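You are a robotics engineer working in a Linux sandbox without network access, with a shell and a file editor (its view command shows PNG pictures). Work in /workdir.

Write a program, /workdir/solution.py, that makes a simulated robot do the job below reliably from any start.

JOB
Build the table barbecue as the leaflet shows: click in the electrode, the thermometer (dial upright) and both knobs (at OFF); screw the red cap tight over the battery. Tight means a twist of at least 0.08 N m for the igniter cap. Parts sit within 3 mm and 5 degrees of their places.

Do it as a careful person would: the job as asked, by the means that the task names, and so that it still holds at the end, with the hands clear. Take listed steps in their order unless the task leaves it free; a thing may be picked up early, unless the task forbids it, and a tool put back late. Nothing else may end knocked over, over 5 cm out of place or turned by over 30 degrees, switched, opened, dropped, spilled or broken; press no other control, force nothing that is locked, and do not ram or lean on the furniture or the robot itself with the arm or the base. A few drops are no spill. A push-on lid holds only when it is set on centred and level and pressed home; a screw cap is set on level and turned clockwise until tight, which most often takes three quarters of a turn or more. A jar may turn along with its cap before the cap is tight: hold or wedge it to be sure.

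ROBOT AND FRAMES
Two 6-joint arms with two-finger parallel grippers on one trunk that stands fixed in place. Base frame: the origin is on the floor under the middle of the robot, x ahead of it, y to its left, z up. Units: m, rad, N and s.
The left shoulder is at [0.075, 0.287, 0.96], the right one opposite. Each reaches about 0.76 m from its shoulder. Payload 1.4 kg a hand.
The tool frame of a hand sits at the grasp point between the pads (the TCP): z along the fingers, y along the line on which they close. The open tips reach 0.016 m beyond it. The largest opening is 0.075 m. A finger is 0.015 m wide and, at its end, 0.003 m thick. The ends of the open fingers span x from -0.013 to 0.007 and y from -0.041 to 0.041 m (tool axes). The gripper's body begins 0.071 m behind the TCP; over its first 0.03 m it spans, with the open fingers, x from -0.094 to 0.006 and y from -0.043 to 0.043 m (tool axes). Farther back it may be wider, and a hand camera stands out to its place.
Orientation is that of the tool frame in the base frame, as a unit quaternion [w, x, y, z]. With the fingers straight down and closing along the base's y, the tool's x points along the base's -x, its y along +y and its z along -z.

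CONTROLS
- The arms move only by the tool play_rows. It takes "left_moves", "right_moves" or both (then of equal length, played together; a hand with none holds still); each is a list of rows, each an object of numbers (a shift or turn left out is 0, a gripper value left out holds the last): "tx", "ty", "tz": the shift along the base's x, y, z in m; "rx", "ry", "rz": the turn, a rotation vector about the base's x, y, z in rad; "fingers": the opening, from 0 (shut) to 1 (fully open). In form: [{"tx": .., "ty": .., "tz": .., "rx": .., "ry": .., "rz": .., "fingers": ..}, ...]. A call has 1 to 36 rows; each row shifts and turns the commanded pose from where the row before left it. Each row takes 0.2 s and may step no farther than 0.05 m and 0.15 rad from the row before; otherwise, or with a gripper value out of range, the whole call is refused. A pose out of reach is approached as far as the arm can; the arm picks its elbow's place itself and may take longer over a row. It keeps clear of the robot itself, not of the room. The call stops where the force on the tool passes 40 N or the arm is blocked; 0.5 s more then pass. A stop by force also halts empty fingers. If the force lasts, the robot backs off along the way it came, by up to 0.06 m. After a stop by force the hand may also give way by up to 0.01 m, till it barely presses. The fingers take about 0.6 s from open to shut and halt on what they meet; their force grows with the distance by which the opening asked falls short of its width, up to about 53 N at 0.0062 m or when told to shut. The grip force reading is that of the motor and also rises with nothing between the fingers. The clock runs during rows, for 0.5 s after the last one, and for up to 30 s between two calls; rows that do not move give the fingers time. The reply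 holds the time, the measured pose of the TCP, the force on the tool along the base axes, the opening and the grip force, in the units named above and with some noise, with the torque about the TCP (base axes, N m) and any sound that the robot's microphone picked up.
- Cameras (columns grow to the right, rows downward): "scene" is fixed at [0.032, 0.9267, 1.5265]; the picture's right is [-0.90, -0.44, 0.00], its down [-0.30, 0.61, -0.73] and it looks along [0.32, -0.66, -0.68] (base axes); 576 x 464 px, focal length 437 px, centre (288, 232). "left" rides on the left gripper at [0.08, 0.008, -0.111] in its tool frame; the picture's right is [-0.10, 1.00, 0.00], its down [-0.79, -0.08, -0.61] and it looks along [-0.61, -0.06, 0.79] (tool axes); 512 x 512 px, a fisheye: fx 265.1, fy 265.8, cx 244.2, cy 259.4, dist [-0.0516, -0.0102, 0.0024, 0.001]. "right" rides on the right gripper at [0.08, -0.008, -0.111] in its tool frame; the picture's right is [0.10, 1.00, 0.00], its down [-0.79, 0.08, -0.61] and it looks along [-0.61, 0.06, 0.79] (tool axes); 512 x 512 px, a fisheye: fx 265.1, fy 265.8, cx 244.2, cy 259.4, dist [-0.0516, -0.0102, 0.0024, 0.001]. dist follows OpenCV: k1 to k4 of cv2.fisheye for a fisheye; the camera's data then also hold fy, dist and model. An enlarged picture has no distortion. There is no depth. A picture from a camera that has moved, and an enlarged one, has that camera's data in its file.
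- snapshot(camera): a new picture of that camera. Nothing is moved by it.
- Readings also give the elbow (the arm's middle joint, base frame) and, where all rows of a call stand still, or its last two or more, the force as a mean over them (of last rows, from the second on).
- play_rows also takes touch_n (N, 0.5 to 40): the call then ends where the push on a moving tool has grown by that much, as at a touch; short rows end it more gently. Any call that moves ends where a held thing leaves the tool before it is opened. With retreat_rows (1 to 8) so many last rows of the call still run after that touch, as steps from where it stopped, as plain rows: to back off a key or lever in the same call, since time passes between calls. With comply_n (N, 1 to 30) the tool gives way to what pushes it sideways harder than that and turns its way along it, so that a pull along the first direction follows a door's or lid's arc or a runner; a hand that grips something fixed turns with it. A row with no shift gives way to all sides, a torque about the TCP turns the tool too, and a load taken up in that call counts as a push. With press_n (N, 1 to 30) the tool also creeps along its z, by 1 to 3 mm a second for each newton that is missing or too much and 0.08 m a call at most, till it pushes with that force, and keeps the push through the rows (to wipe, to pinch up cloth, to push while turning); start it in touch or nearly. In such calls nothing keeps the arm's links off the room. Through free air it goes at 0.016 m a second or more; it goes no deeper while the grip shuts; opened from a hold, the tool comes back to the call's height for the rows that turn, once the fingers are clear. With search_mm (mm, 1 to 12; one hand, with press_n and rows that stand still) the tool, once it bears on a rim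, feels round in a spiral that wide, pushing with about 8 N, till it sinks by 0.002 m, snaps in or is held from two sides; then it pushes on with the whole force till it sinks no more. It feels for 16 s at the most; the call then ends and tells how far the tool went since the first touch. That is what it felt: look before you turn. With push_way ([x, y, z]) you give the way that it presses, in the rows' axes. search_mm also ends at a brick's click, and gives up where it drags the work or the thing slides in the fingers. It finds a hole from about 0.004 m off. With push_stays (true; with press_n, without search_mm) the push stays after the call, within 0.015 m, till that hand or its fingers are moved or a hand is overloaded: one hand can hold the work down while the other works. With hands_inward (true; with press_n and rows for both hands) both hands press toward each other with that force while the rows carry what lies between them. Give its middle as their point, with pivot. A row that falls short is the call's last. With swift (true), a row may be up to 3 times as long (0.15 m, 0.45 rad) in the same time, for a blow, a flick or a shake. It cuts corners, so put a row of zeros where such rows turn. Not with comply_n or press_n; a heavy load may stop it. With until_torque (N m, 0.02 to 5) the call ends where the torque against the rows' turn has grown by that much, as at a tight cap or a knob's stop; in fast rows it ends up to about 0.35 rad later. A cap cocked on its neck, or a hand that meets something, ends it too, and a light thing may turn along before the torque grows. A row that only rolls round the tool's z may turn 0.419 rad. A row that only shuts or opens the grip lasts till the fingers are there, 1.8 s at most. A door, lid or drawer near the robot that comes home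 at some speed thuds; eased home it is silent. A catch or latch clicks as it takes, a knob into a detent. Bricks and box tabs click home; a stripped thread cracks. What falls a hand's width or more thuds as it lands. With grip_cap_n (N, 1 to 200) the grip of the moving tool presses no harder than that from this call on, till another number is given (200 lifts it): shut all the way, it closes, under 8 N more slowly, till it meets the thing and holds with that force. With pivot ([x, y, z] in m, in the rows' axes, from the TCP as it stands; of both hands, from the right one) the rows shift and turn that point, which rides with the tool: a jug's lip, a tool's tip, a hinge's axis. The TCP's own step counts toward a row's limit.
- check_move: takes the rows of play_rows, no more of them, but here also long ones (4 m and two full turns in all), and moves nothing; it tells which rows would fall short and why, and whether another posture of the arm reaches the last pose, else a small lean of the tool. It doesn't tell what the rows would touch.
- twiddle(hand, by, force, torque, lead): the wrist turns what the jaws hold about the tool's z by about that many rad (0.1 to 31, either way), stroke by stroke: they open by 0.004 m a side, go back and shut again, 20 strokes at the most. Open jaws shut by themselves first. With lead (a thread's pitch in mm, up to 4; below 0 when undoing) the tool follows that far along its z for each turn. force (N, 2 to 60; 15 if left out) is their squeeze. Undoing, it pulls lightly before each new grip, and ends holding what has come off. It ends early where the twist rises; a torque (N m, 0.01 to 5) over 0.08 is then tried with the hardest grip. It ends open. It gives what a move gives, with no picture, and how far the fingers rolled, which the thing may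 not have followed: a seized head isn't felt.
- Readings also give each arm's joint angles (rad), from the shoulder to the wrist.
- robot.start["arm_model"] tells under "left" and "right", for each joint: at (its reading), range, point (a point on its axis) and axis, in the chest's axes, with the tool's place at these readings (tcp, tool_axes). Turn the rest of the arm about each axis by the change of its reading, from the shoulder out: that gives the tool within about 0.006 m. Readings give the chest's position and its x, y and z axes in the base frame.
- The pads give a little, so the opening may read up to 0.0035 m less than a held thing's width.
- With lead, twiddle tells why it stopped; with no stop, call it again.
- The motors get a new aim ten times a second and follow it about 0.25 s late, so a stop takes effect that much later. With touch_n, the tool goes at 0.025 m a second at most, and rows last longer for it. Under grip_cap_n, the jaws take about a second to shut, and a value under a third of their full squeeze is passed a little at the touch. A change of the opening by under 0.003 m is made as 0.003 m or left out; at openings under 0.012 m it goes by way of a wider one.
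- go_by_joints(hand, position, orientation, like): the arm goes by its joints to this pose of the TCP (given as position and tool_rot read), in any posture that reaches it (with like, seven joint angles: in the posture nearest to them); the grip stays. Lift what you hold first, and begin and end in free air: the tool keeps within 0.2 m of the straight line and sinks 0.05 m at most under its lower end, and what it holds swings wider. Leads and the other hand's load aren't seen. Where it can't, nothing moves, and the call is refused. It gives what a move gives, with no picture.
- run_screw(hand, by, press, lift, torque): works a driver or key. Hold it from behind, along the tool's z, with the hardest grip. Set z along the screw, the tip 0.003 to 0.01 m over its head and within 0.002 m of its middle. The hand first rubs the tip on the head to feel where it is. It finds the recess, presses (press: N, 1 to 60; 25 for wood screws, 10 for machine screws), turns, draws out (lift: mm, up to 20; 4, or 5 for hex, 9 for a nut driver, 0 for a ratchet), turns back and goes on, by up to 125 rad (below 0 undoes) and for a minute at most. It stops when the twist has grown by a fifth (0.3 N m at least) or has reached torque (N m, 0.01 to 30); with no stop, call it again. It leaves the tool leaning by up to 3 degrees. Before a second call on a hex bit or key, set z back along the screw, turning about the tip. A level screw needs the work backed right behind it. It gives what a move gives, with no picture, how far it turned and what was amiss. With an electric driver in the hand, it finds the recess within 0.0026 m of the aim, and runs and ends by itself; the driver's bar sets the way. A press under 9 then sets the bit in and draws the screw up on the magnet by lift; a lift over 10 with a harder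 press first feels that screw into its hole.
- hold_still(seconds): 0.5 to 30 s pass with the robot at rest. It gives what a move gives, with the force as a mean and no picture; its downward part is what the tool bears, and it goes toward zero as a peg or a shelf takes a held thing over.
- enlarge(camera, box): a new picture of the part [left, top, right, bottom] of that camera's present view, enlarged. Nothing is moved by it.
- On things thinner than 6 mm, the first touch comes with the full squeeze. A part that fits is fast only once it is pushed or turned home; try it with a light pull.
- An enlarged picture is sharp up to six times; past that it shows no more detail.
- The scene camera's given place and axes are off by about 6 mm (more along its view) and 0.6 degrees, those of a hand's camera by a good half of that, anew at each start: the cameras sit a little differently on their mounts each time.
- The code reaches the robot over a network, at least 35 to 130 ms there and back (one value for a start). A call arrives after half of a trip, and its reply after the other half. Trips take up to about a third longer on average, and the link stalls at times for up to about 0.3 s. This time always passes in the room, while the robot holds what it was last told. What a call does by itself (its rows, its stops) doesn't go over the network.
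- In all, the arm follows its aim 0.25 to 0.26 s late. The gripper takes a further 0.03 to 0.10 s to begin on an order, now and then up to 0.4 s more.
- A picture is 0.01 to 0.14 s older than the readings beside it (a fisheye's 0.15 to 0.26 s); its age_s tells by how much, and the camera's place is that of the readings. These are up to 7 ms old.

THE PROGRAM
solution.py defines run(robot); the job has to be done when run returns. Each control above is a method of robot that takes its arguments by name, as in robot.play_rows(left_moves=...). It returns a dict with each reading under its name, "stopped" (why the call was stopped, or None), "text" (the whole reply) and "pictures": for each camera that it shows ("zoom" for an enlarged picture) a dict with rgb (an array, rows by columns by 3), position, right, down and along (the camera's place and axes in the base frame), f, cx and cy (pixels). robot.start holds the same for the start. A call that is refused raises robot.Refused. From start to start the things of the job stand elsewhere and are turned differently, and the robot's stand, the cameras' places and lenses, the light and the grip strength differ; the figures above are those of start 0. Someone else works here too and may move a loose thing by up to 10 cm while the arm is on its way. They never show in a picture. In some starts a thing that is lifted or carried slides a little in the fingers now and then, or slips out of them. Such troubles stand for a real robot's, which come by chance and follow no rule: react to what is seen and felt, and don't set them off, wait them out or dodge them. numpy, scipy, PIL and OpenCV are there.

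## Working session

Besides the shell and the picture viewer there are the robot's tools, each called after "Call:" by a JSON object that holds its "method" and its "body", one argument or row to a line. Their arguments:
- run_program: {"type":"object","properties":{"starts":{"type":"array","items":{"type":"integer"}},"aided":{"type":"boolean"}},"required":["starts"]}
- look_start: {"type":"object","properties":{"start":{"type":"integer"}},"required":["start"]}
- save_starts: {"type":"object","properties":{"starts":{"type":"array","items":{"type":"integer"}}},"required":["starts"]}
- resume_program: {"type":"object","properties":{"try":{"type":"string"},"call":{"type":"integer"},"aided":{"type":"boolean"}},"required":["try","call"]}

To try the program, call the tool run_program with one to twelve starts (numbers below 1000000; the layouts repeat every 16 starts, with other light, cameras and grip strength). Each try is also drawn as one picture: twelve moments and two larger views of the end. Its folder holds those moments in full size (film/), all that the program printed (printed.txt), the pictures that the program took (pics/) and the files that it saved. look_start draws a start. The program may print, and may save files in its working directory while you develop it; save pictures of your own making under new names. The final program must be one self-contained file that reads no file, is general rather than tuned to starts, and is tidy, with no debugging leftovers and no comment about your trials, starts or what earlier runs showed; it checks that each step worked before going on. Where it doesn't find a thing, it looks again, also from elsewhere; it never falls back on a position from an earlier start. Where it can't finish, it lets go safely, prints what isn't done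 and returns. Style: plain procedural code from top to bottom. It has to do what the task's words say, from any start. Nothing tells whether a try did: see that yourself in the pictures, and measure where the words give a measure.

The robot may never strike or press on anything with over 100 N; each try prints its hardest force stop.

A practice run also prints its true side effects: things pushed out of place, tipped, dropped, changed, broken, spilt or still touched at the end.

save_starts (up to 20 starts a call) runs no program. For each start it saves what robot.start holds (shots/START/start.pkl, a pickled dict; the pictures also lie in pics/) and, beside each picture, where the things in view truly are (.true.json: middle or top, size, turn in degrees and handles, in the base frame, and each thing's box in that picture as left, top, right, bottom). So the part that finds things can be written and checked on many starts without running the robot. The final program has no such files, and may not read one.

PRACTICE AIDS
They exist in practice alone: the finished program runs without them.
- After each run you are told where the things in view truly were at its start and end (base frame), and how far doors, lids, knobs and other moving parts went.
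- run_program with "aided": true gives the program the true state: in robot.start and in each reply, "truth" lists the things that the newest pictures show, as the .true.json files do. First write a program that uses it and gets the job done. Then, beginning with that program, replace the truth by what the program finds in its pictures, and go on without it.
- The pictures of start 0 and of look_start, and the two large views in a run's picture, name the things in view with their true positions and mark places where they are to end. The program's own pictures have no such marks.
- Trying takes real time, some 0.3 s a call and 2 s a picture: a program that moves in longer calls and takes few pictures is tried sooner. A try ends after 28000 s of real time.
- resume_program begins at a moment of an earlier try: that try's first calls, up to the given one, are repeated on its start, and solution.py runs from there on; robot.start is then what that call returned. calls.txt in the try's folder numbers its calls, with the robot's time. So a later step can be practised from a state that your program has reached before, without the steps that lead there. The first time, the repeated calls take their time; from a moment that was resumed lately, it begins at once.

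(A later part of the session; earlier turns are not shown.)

```bash
cd /workdir && wc -l src/*.py dev/*.py && ls
```

```text
   108 src/a_base.py
   109 src/b_mesh.py
   201 src/c_models.py
   199 src/d_fit.py
    68 src/e_arm.py
   216 src/f_world.py
   179 src/g_motion.py
    69 src/h_sight.py
   124 src/j_plan.py
   172 src/k_handle.py
    25 dev/ba0.py
    64 dev/core.py
    70 dev/k0.py
   105 dev/models.py
     3 dev/rt.py
     8 dev/show.py
    12 dev/t1.py
    23 dev/t10.py
     7 dev/t11.py
    11 dev/t12.py
    18 dev/t2.py
    24 dev/t3.py
    33 dev/t4.py
     3 dev/t5.py
    34 dev/t6.py
    26 dev/t7.py
    22 dev/t8.py
    17 dev/t9.py
    20 dev/truth.py
    18 dev/xs.py
    20 dev/xs2.py
  2008 total
dev
mont.py
pics
runs
shots
solution.py
src
start0
v
```

```bash
cd /workdir && cat src/a_base.py src/b_mesh.py
```

```text
"""Builds the table barbecue with two soft arms, guided by the hand cameras."""
import functools
import itertools

import cv2
import numpy as np
from scipy.spatial import ConvexHull
from scipy.spatial.transform import Rotation

cv2.setNumThreads(1)
MM = 0.001
DEG = np.pi / 180
UP = np.array([0.0, 0.0, 1.0])

# ---------------------------------------------------------------- poses


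def rot_x(a):
    c, s = np.cos(a), np.sin(a)
    return np.array([[1, 0, 0], [0, c, -s], [0, s, c]])


def rot_y(a):
    c, s = np.cos(a), np.sin(a)
    return np.array([[c, 0, s], [0, 1, 0], [-s, 0, c]])


def rot_z(a):
    c, s = np.cos(a), np.sin(a)
    return np.array([[c, -s, 0], [s, c, 0], [0, 0, 1]])


def rot(vector):
    return cv2.Rodrigues(np.asarray(vector, float))[0]


def rotvec(R):
    return Rotation.from_matrix(R).as_rotvec()


def pose(R=np.eye(3), p=(0, 0, 0)):
    T = np.eye(4)
    T[:3, :3] = R
    T[:3, 3] = p
    return T


def shift(x, y, z):
    return pose(p=(x, y, z))


def spin(a):
    return pose(rot_z(a))


def raised(T, height):
    return shift(0, 0, height) @ T


def inverse(T):
    return np.linalg.inv(T)


def carry(T, points):
    """Points moved by a pose, or by each of a stack of poses."""
    moved = np.atleast_2d(points) @ np.swapaxes(T[..., :3, :3], -1, -2) + T[..., None, :3, 3]
    return moved if np.ndim(points) > 1 else moved[..., 0, :]


def nudge(T, step):
    """T shifted by step[:3] and turned by step[3:] about its origin, both in the outer axes."""
    return pose(rot(step[3:]) @ T[:3, :3], T[:3, 3] + step[:3])


def step_to(A, B):
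    """The step for which nudge(A, step) is B."""
    return np.r_[B[:3, 3] - A[:3, 3], rotvec(B[:3, :3] @ A[:3, :3].T)]


def skew(v):
    return np.array([[0, -v[2], v[1]], [v[2], 0, -v[0]], [-v[1], v[0], 0]])


def norm(v):
    return np.linalg.norm(v, axis=-1)


def unit(v):
    return v / (norm(v)[..., None] + 1e-12)


def wrap(a):
    return (a + np.pi) % (2 * np.pi) - np.pi


def yaw_of(T):
    return np.arctan2(T[1, 0] - T[0, 1], T[0, 0] + T[1, 1])


def tilt_of(T):
    return np.arccos(np.clip(T[..., 2, 2], -1, 1))


def pointing(yaw, pitch=0.0):
    """The tool's axes with the fingers down and the camera at the back of this heading, tipped ahead by pitch."""
    return rot_z(yaw) @ rot_y(-pitch) @ np.diag([-1.0, 1.0, -1.0])


# ---------------------------------------------------------------- meshes (given in mm)

PAINTS = {"table": (140, 142, 140), "green": (62, 104, 76), "grey": (125, 130, 135), "steel": (135, 133, 128),
          "brass": (150, 115, 35), "black": (35, 36, 38), "iron": (50, 50, 52), "white": (215, 215, 205),
          "red": (165, 45, 42), "blue": (30, 60, 125), "brown": (95, 82, 64), "wood": (110, 78, 60),
          "beech": (185, 140, 85), "hand": (58, 60, 64), "lime": (70, 150, 80)}
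PAINT_NUMBER = {name: i for i, name in enumerate(PAINTS)}


def tones(rgb):
    """Lightness and two tints on a log scale, so that steps do not depend on exposure or colour cast."""
    v = np.log(np.asarray(rgb, np.float32) + 14)
    r, g, b = v[..., 0], v[..., 1], v[..., 2]
    return np.stack([(r + g + b) / 3, 2 * (r - g), 2 * (b - (r + g) / 2)], -1)


PAINT_TONES = tones(list(PAINTS.values()))


def loft(rings, paint, closed=False):
    """Skin over anticlockwise outlines; paint names one colour, or one for each band."""
    rings = np.asarray(rings, float)
    count, k = rings.shape[:2]
    bands = count if closed else count - 1
    paints = [paint] * bands if isinstance(paint, str) else paint
    faces = [(i * k + j, i * k + (j + 1) % k, (i + 1) % count * k + (j + 1) % k, (i + 1) % count * k + j)
             for i in range(bands) for j in range(k)]
    colours = [paints[i] for i in range(bands) for _ in range(k)]
    if not closed:
        for j in range((k - 1) // 2):
            quad = (j, j + 1, k - 2 - j, k - 1 - j)
            faces += [quad[::-1], tuple((count - 1) * k + q for q in quad)]
            colours += [paints[0], paints[-1]]
    return rings.reshape(-1, 3), np.array(faces), [PAINT_NUMBER[c] for c in colours]


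def lathe(profile, paint, x=0, y=0, closed=False, sides=24):
    a = np.arange(sides) * 2 * np.pi / sides
    return loft([np.c_[x + r * np.cos(a), y + r * np.sin(a), np.full(sides, z)] for r, z in profile], paint, closed)


def outline(hx, hy, z, radius=0, x=0, y=0):
    """A rectangle with these half sizes, with round corners if it has a radius."""
    turns = np.linspace(0, np.pi / 2, 5) if radius else [0]
    return [(x + sx * (hx - radius) + radius * np.cos(a + k * np.pi / 2),
             y + sy * (hy - radius) + radius * np.sin(a + k * np.pi / 2), z)
            for k, (sx, sy) in enumerate([(1, 1), (-1, 1), (-1, -1), (1, -1)]) for a in turns]


def block(x, y, hx, hy, z0, z1, paint):
    return loft([outline(hx, hy, z0, 0, x, y), outline(hx, hy, z1, 0, x, y)], paint)


def prism(section, y0, y1, paint):
    """An anticlockwise (x, z) section drawn out along y."""
    return loft([[(x, y, z) for x, z in section] for y in (y1, y0)], paint)


def turned(piece, R, offset=(0, 0, 0)):
    return piece[0] @ R.T + offset, piece[1], piece[2]


def solid(pieces):
    """One mesh in metres, with its edges; an edge is marked where the surface folds or changes colour."""
    starts = np.cumsum([0] + [len(p[0]) for p in pieces])
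    points = np.vstack([p[0] for p in pieces]) * MM
    faces = np.vstack([p[1] + s for p, s in zip(pieces, starts)])
    paint = np.concatenate([p[2] for p in pieces])
    corners = points[faces]
    normals = unit(np.cross(corners[:, 2] - corners[:, 0], corners[:, 3] - corners[:, 1]))
    sides = {}
    for f, quad in enumerate(faces.tolist()):
        for a, b in zip(quad, quad[1:] + quad[:1]):
            if a != b:
                sides.setdefault((min(a, b), max(a, b)), []).append(f)
    edges = np.array([(a, b, f[0], f[-1]) for (a, b), f in sides.items()])
    f, g = edges[:, 2], edges[:, 3]
    marked = ((normals[f] * normals[g]).sum(1) < 0.85) | (paint[f] != paint[g])
    return dict(points=points, faces=faces, paint=paint, normals=normals, edges=edges, marked=marked)


def shell(pieces, spacing=8):
    """Convex pieces for keeping clear: the planes of each, and dots along their edges."""
    planes = [np.unique(ConvexHull(points * MM).equations.round(5), axis=0) for points, _, _ in pieces]
    dots = [np.linspace(points[a], points[b], 2 + int(norm(points[a] - points[b]) / spacing))
            for points, faces, _ in pieces for quad in faces for a, b in zip(quad, np.roll(quad, 1)) if a < b]
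    dots = np.vstack(dots) * MM
    kept = np.unique(np.rint(dots / (0.3 * spacing * MM)), axis=0, return_index=True)[1]
    return dict(planes=np.vstack(planes).astype(np.float32), starts=np.cumsum([0] + [len(p) for p in planes[:-1]]),
                dots=dots[kept], low=dots.min(0), high=dots.max(0))


def clearance(points, bodies, enough=0.03):
    """The least distance, up to enough, of each set of points (..., n, 3) from bodies given as (shell, pose)."""
    flat = points.reshape(-1, 3).astype(np.float32)
    least = np.full(len(flat), enough, np.float32)
    for body, T in bodies:
        corners = carry(T, np.stack(np.meshgrid(*zip(body["low"], body["high"])), -1).reshape(-1, 3))
        near = np.arange(len(flat))
        for k in (2, 1, 0):
            column = flat[near, k]
            near = near[(column < corners[:, k].max() + enough) & (column > corners[:, k].min() - enough)]
        if len(near):
            local = carry(inverse(T).astype(np.float32), flat[near])
            heights = body["planes"][:, :3] @ local.T + body["planes"][:, 3:]
            least[near] = np.minimum(least[near], np.maximum.reduceat(heights, body["starts"]).min(0))
    return least.reshape(points.shape[:-1]).min(-1)
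```

```bash
cd /workdir && cat src/c_models.py
```

```text
# ---------------------------------------------------------------- the hand's shape, in the tool's axes

# z, then the edges in x, then the inner and the outer face beyond half the opening
FINGER = [(-65, -89.3, 6, 4.1, 23.4), (-55, -81.2, 6.1, 3.5, 24.9), (-40, -54.2, 6.2, 2.6, 18.9),
          (-25, -39.1, 6.3, 1.6, 12.5), (-12, -28.1, 6.4, 0.8, 7.3), (0, -17.4, 6.5, 0.5, 5.25), (14, -4, 6.5, 0.1, 3),
          (16, -3, 4.5, 0, 2.2)]
WIDEST = 0.075
WRIST_PIECES = [block(-44, 0, 50, 43, -101, -66, "hand"), lathe([(31, -215), (31, -101)], "hand", -44, sides=8),
                block(35, 0, 50, 8, -138, -124, "hand"), block(90, 0, 16, 22, -142, -106, "hand")]


def finger_pieces(gap, first=0, last=len(FINGER)):
    rings = np.array([[(b, o, z), (a, o, z), (a, i, z), (b, i, z)] for z, a, b, i, o in FINGER[first:last]], float)
    rings[..., 1] += gap / MM / 2
    return [loft(rings, "hand"), loft(rings[:, ::-1] * (1, -1, 1), "hand")]


@functools.cache
def hand_shape(gap):
    fingers = finger_pieces(gap, 0, 3) + finger_pieces(gap, 2, 5) + finger_pieces(gap, 4)
    body = shell(fingers + WRIST_PIECES, 18)
    body["dots"] = np.vstack([body["dots"][body["dots"][:, 2] < -0.03], shell(fingers[2:], 7)["dots"]])
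    return dict(mesh=solid(finger_pieces(gap) + WRIST_PIECES[:2]), shell=body)


def hand_at(gap):
    return hand_shape(round(float(min(gap, WIDEST)) * 2, 3) / 2)


# ---------------------------------------------------------------- the things, each upright on z = 0


def tube(profile, paint, height, sides=16):
    return turned(lathe(profile, paint, sides=sides), rot_x(-np.pi / 2), (0, 0, height))


def firebox_pieces():
    """The panel is at -y; the origin lies under the middle of the box."""
    body = loft([outline(125.5, 81.4, 27, 10.4), outline(130.5, 86, 104, 12.4), outline(136, 91, 104, 16.4),
                 outline(136, 91, 108, 16.4), outline(130, 85, 108, 10.4), outline(130, 85, 115, 10.4),
                 outline(126, 81.1, 118, 6.4), outline(126, 81.1, 97.5, 6.4), outline(120, 75, 97.5, 1),
                 outline(120, 75, 29.5, 1)], ["green"] * 6 + ["grey"] * 3)
    walls = [block(0, 0, 131, 86, 0, 29.5, "green")]
    fittings = [block(0, -121.8, 125, 30.2, 46, 95, "green"),
                lathe([(10.7, 95), (10.7, 99.8), (7.3, 99.8), (7.3, 95)], "black", 0, -122, sides=16),
                lathe([(5.9, 29.5), (5.9, 39.3)], "steel", -52, 0, sides=16),
                lathe([(1.6, 39.3), (1.6, 46.3), (0.9, 48.3)], "brass", -52, 0, sides=8)]
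    for s in (-1, 1):
        walls += [block(s * 125.5, 0, 5.5, 86, 29.5, 97.5, "green"), block(0, s * 80.5, 131, 5.5, 29.5, 97.5, "green"),
                  block(s * 128, 0, 2, 85, 97.5, 118, "green"), block(0, s * 83, 130, 2, 97.5, 118, "green"),
                  block(s * 131, 0, 5, 91, 97.5, 108, "green"), block(0, s * 86, 136, 5, 97.5, 108, "green")]
        fittings += [lathe([(2.6, 95), (2.6, 106.7), (1.4, 109.2)], "brass", s * 80, -122, sides=12),
                     lathe([(3.3, 41), (3.3, 48.6), (2.1, 51.6)], "brass", s * 80, -57, sides=12),
                     lathe([(2.25, 41), (2.25, 49.2), (1.1, 51.7)], "steel", s * 80, 57, sides=8),
                     block(0, s * 72.4, 120, 3.3, 68.6, 68.7, "steel")]
        for e in (-1, 1):
            fittings += [block(s * 80, e * 57.1, 10.8, 8.9, 29.5, 41, "grey"),
                         block(s * 25.9, 1.1 + e * 53.9, 6.4, 1.25, 29.5, 37.6, "steel"),
                         block(s * 31.1, 1.1 + e * 48.7, 1.25, 6.4, 29.5, 37.6, "steel")]
            fittings += [prism([(e * x, 81.4), (e * x - 3, 77.4), (e * x - 3, 68.7), (e * x + 3, 68.7), (e * x + 3, 77.4)],
                               s * 72.4 - 3.3, s * 72.4 + 3.3, "steel") for x in (29.1, 50.9, 109.1)]
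    return [body] + fittings, walls + fittings


def stand_pieces():
    foot = block(0, 0, 57, 204, 0, 95, "beech")
    leaflet = turned(block(0, 0, 1.5, 204, 0, 290, "white"), rot_y(0.32), (-60, 0, 95))
    behind = prism([(-65, 0), (60, 0), (60, 375), (25, 375), (-65, 95)], -210, 210, "beech")
    return [foot, leaflet], [behind]


def rack_pieces():
    wood = block(0, 0, 25, 55, 0, 24, "beech")
    return [wood] + [lathe([(r, 24), (r, 24.1)], "black", 0, y, sides=12) for r, y in ((2.5, -29), (7, 31))], [wood]


def electrode_pieces():
    return ([lathe([(5.5, 0), (6, 0.6), (6, 20.1), (2.9, 23.1)], "white", sides=20),
             lathe([(0.9, 23.1), (0.9, 27.9)], "grey", sides=6)],
            [lathe([(6.2, 0), (6.2, 20), (1, 28)], "white", sides=12)])


def cup_pieces():
    return ([loft([outline(26.4, 48.6, 0, 7), outline(28, 49.5, 22, 7), outline(27, 48.5, 22, 6),
                   outline(25.5, 47.7, 3, 6)], "steel")], [block(0, 0, 28, 49.5, 0, 22, "steel")])


def burner_pieces():
    """The brass end is at -y."""
    rings = [lathe([(outer, 0), (outer, 2.5), (inner, 2.5), (inner, 0)], "steel", 0, y, True, 16)
             for outer, inner, y in ((9.6, 4.8, -57), (9.3, 3.3, 57))]
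    body = tube([(5.5, -46), (7.5, -44.1), (8.7, -44), (8.7, -27.2), (7.5, -27.1), (7.5, 46.6), (5.5, 48.6)],
                ["brown", "brass", "brass", "brass", "brown", "brown"], 14.2)
    return (rings + [block(0, 0, 9.9, 48.5, 0, 6.6, "brown"), body],
            [block(0, 0, 10, 48.5, 0, 23, "brown"), block(0, 0, 9.6, 66.5, 0, 3, "steel")])


def tent_pieces():
    roof = [(0, 22), (-25, 9.6), (-25, 0), (-22.5, 0), (-22.5, 7), (0, 18.5), (22.5, 7), (22.5, 0), (25, 0), (25, 9.6)]
    points, faces, paint = prism(roof, -74, 74, "brown")
    ends = np.array([(0, 1, 4, 5), (1, 2, 3, 4), (5, 6, 9, 0), (6, 7, 8, 9)])
    faces = np.vstack([faces[:10], ends[:, ::-1], ends + 10])
    return [(points, faces, paint[:1] * len(faces))], [prism(roof[:3] + roof[-2:], -74, 74, "brown")]


def grate_pieces():
    ends = [block(0, s * 76.3, 62, 3.2, 0, 13, "iron") for s in (-1, 1)]
    bars = [block(x, 0, 2.4, 73.1, 0.8, 12.8, "iron") for x in (-59.7, -48.4, -37, -11.4, 0, 11.4, 37, 48.4, 59.7)]
    return ends + bars, ends + [block(x, 0, 13.8, 73.1, 0, 13, "iron") for x in (-48.4, 0, 48.4)]


def knob_pieces():
    """The white mark points along +y."""
    return ([lathe([(17, 0), (17, 4.3), (14, 4.3), (14.2, 22)], "black"), block(0, 7.6, 1.6, 6, 22, 22.3, "white")],
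            [lathe([(17.5, 0), (17.5, 4.3)], "black", sides=12), lathe([(15, 4.3), (15, 22.3)], "black", sides=12)])


def battery_pieces():
    return ([lathe([(7, 0), (7, 33.6), (7, 48.6)], ["blue", "white"], sides=20),
             lathe([(2.7, 48.6), (2.7, 50)], "steel", sides=12)], [lathe([(7.2, 0), (7.2, 50)], "blue", sides=12)])


def cap_pieces():
    return [lathe([(14.9, 4.3), (14.9, 24)], "red")], [lathe([(15.3, 0), (15.3, 24)], "red", sides=12)]


def hood_pieces():
    """The thermometer's hole is at -y."""
    dome = loft([outline(134.5, 89.5, 0, 9), outline(134.5, 89.5, 16.7, 9), outline(125.4, 80.7, 47.3, 9),
                 outline(118.9, 72.5, 56.9, 9), outline(113.8, 66.5, 62.5, 9), outline(108.8, 61.5, 63.7, 9)], "green")
    fittings = [lathe([(11.7, 63.7), (11.7, 69), (2.5, 69), (2.5, 63.7)], ["steel", "steel", "black"], 0, -36.4, sides=16),
                block(0, 12, 61, 9, 88, 106, "wood")]
    fittings += [lathe([(5.5, 63.7), (5.5, 88)], "steel", s * 49, 12, sides=10) for s in (-1, 1)]
    return [dome] + fittings, [dome] + fittings


def thermometer_pieces():
    """The top of the dial is at +y."""
    arc = [(r * np.cos(a), r * np.sin(a)) for r, way in ((16.1, 1), (13.9, -1)) for a in np.linspace(0.81, 1.55, 4)[::way]]
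    return ([lathe([(2.2, 0), (2.2, 24.2)], "steel", sides=10),
             lathe([(20, 24.2), (20, 34.2), (18.4, 36), (17, 36), (16.99, 36)], ["steel", "steel", "steel", "black"]),
             turned(block(7.6, 0, 6.1, 0.55, 36, 36.1, "red"), rot_z(-2.4)),
             lathe([(1.55, 36), (1.55, 36.2)], "white", sides=8),
             loft([[(x, y, z) for x, y in arc] for z in (36, 36.1)], "lime")],
            [lathe([(2.5, 0), (2.5, 24)], "steel", sides=6), lathe([(20.3, 24), (20.3, 36)], "steel", sides=16)])


def grips(points, yaws, pitches, depths):
    """Ways to hold a thing by these points: the hand's pose in the thing's frame, the point, and what the way costs."""
    return [(pose(pointing(yaw * DEG, pitch * DEG), np.array(point) * MM) @ shift(MM, 0, -depth * MM), np.array(point) * MM,
             price + min((pitch / 45) ** 2, 1 + abs(pitch) / 180) + 0.08 * (depth - min(depths)))
            for (point, price), yaw, pitch, depth in itertools.product(points, yaws, pitches, depths)]


def kind(pieces, turns=1, rests=(np.eye(4),)):
    """turns is the order of its symmetry about z; rests are the poses in which it can lie on the table."""
    return dict(mesh=solid(pieces[0]), shell=shell(pieces[1]), turns=turns, rests=rests)


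def part(pieces, turns, ways, width, slack, squeeze, rests=(np.eye(4),)):
    """A thing to be handled: its width between the fingers, how much wider they open, and their force."""
    facts = kind(pieces, turns, rests)
    dots = hand_at((width + slack) * MM)["shell"]["dots"]
    ways = [way for way in ways if clearance(carry(way[0], dots), [(facts["shell"], np.eye(4))]) > MM]
    tools, points, costs = map(np.array, zip(*ways))
    return dict(facts, tools=tools, points=points, costs=costs, width=width * MM, slack=slack * MM, squeeze=squeeze)


def lying(tilt, height, middle=0):
    return raised(pose(rot_y(tilt * DEG)), height * MM) @ shift(0, 0, -middle * MM)


def along(reach, height, price):
    return [((0, y, height), price * (y / reach) ** 2) for y in np.linspace(-reach, reach, 5)]


ROUND = 24
LEANS, STEEP, AROUND, ACROSS = range(-50, 51, 5), range(-135, 136, 5), range(0, 360, 15), (90, 270)
KINDS = {}


def describe_kinds():
    upright = np.eye(4)
    KINDS.update(
        firebox=kind(firebox_pieces()), stand=kind(stand_pieces()), rack=kind(rack_pieces()),
        electrode=part(electrode_pieces(), ROUND, grips([((0, 0, 11), 0), ((0, 0, 15), 0.1)], [0], STEEP, (8, 10, 12)),
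                       12, 12, 30, (upright, lying(90, 6, 12))),
        cup=part(cup_pieces(), 2, grips(along(24, 15, 0.5), ACROSS, LEANS, (6,)), 55, 14, 6),
        burner=part(burner_pieces(), 1, grips(along(22, 10, 0.6), ACROSS, LEANS, (8,)), 18, 14, 30),
        tent=part(tent_pieces(), 2, grips(along(30, 5.5, 0.8), ACROSS, LEANS, (11.5, 12.5)), 50, 14, 25),
        grate=part(grate_pieces(), 2, grips(along(10, 7, 1), ACROSS, LEANS, (10.5, 12)), 27.6, 15, 50),
        knob=part(knob_pieces(), 1, grips([((0, 0, 15), 0)], AROUND, range(-40, 41, 8), (7, 9)), 29, 16, 40),
        battery=part(battery_pieces(), ROUND, grips([((0, 0, 44), 0), ((0, 0, 30), 0.5)], [0], STEEP, (9, 11)),
                     14, 16, 25, (upright, lying(90, 7, 25))),
        cap=part(cap_pieces(), ROUND, grips([((0, 0, 16), 0)], [0], LEANS, (7, 9)), 30, 14, 20),
        hood=part(hood_pieces(), 1, grips([((x, 12, 97), (x / 20) ** 2) for x in range(-20, 21, 10)], (0, 180), LEANS, (3,)),
                  18, 24, 50),
        thermometer=part(thermometer_pieces(), 1, grips([((0, 0, 30), 0)], AROUND, range(-170, 181, 10), (8, 11)),
                         40, 14, 30, (upright, lying(52, 0.9), lying(90, 20, 30), lying(180, 36))))
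```

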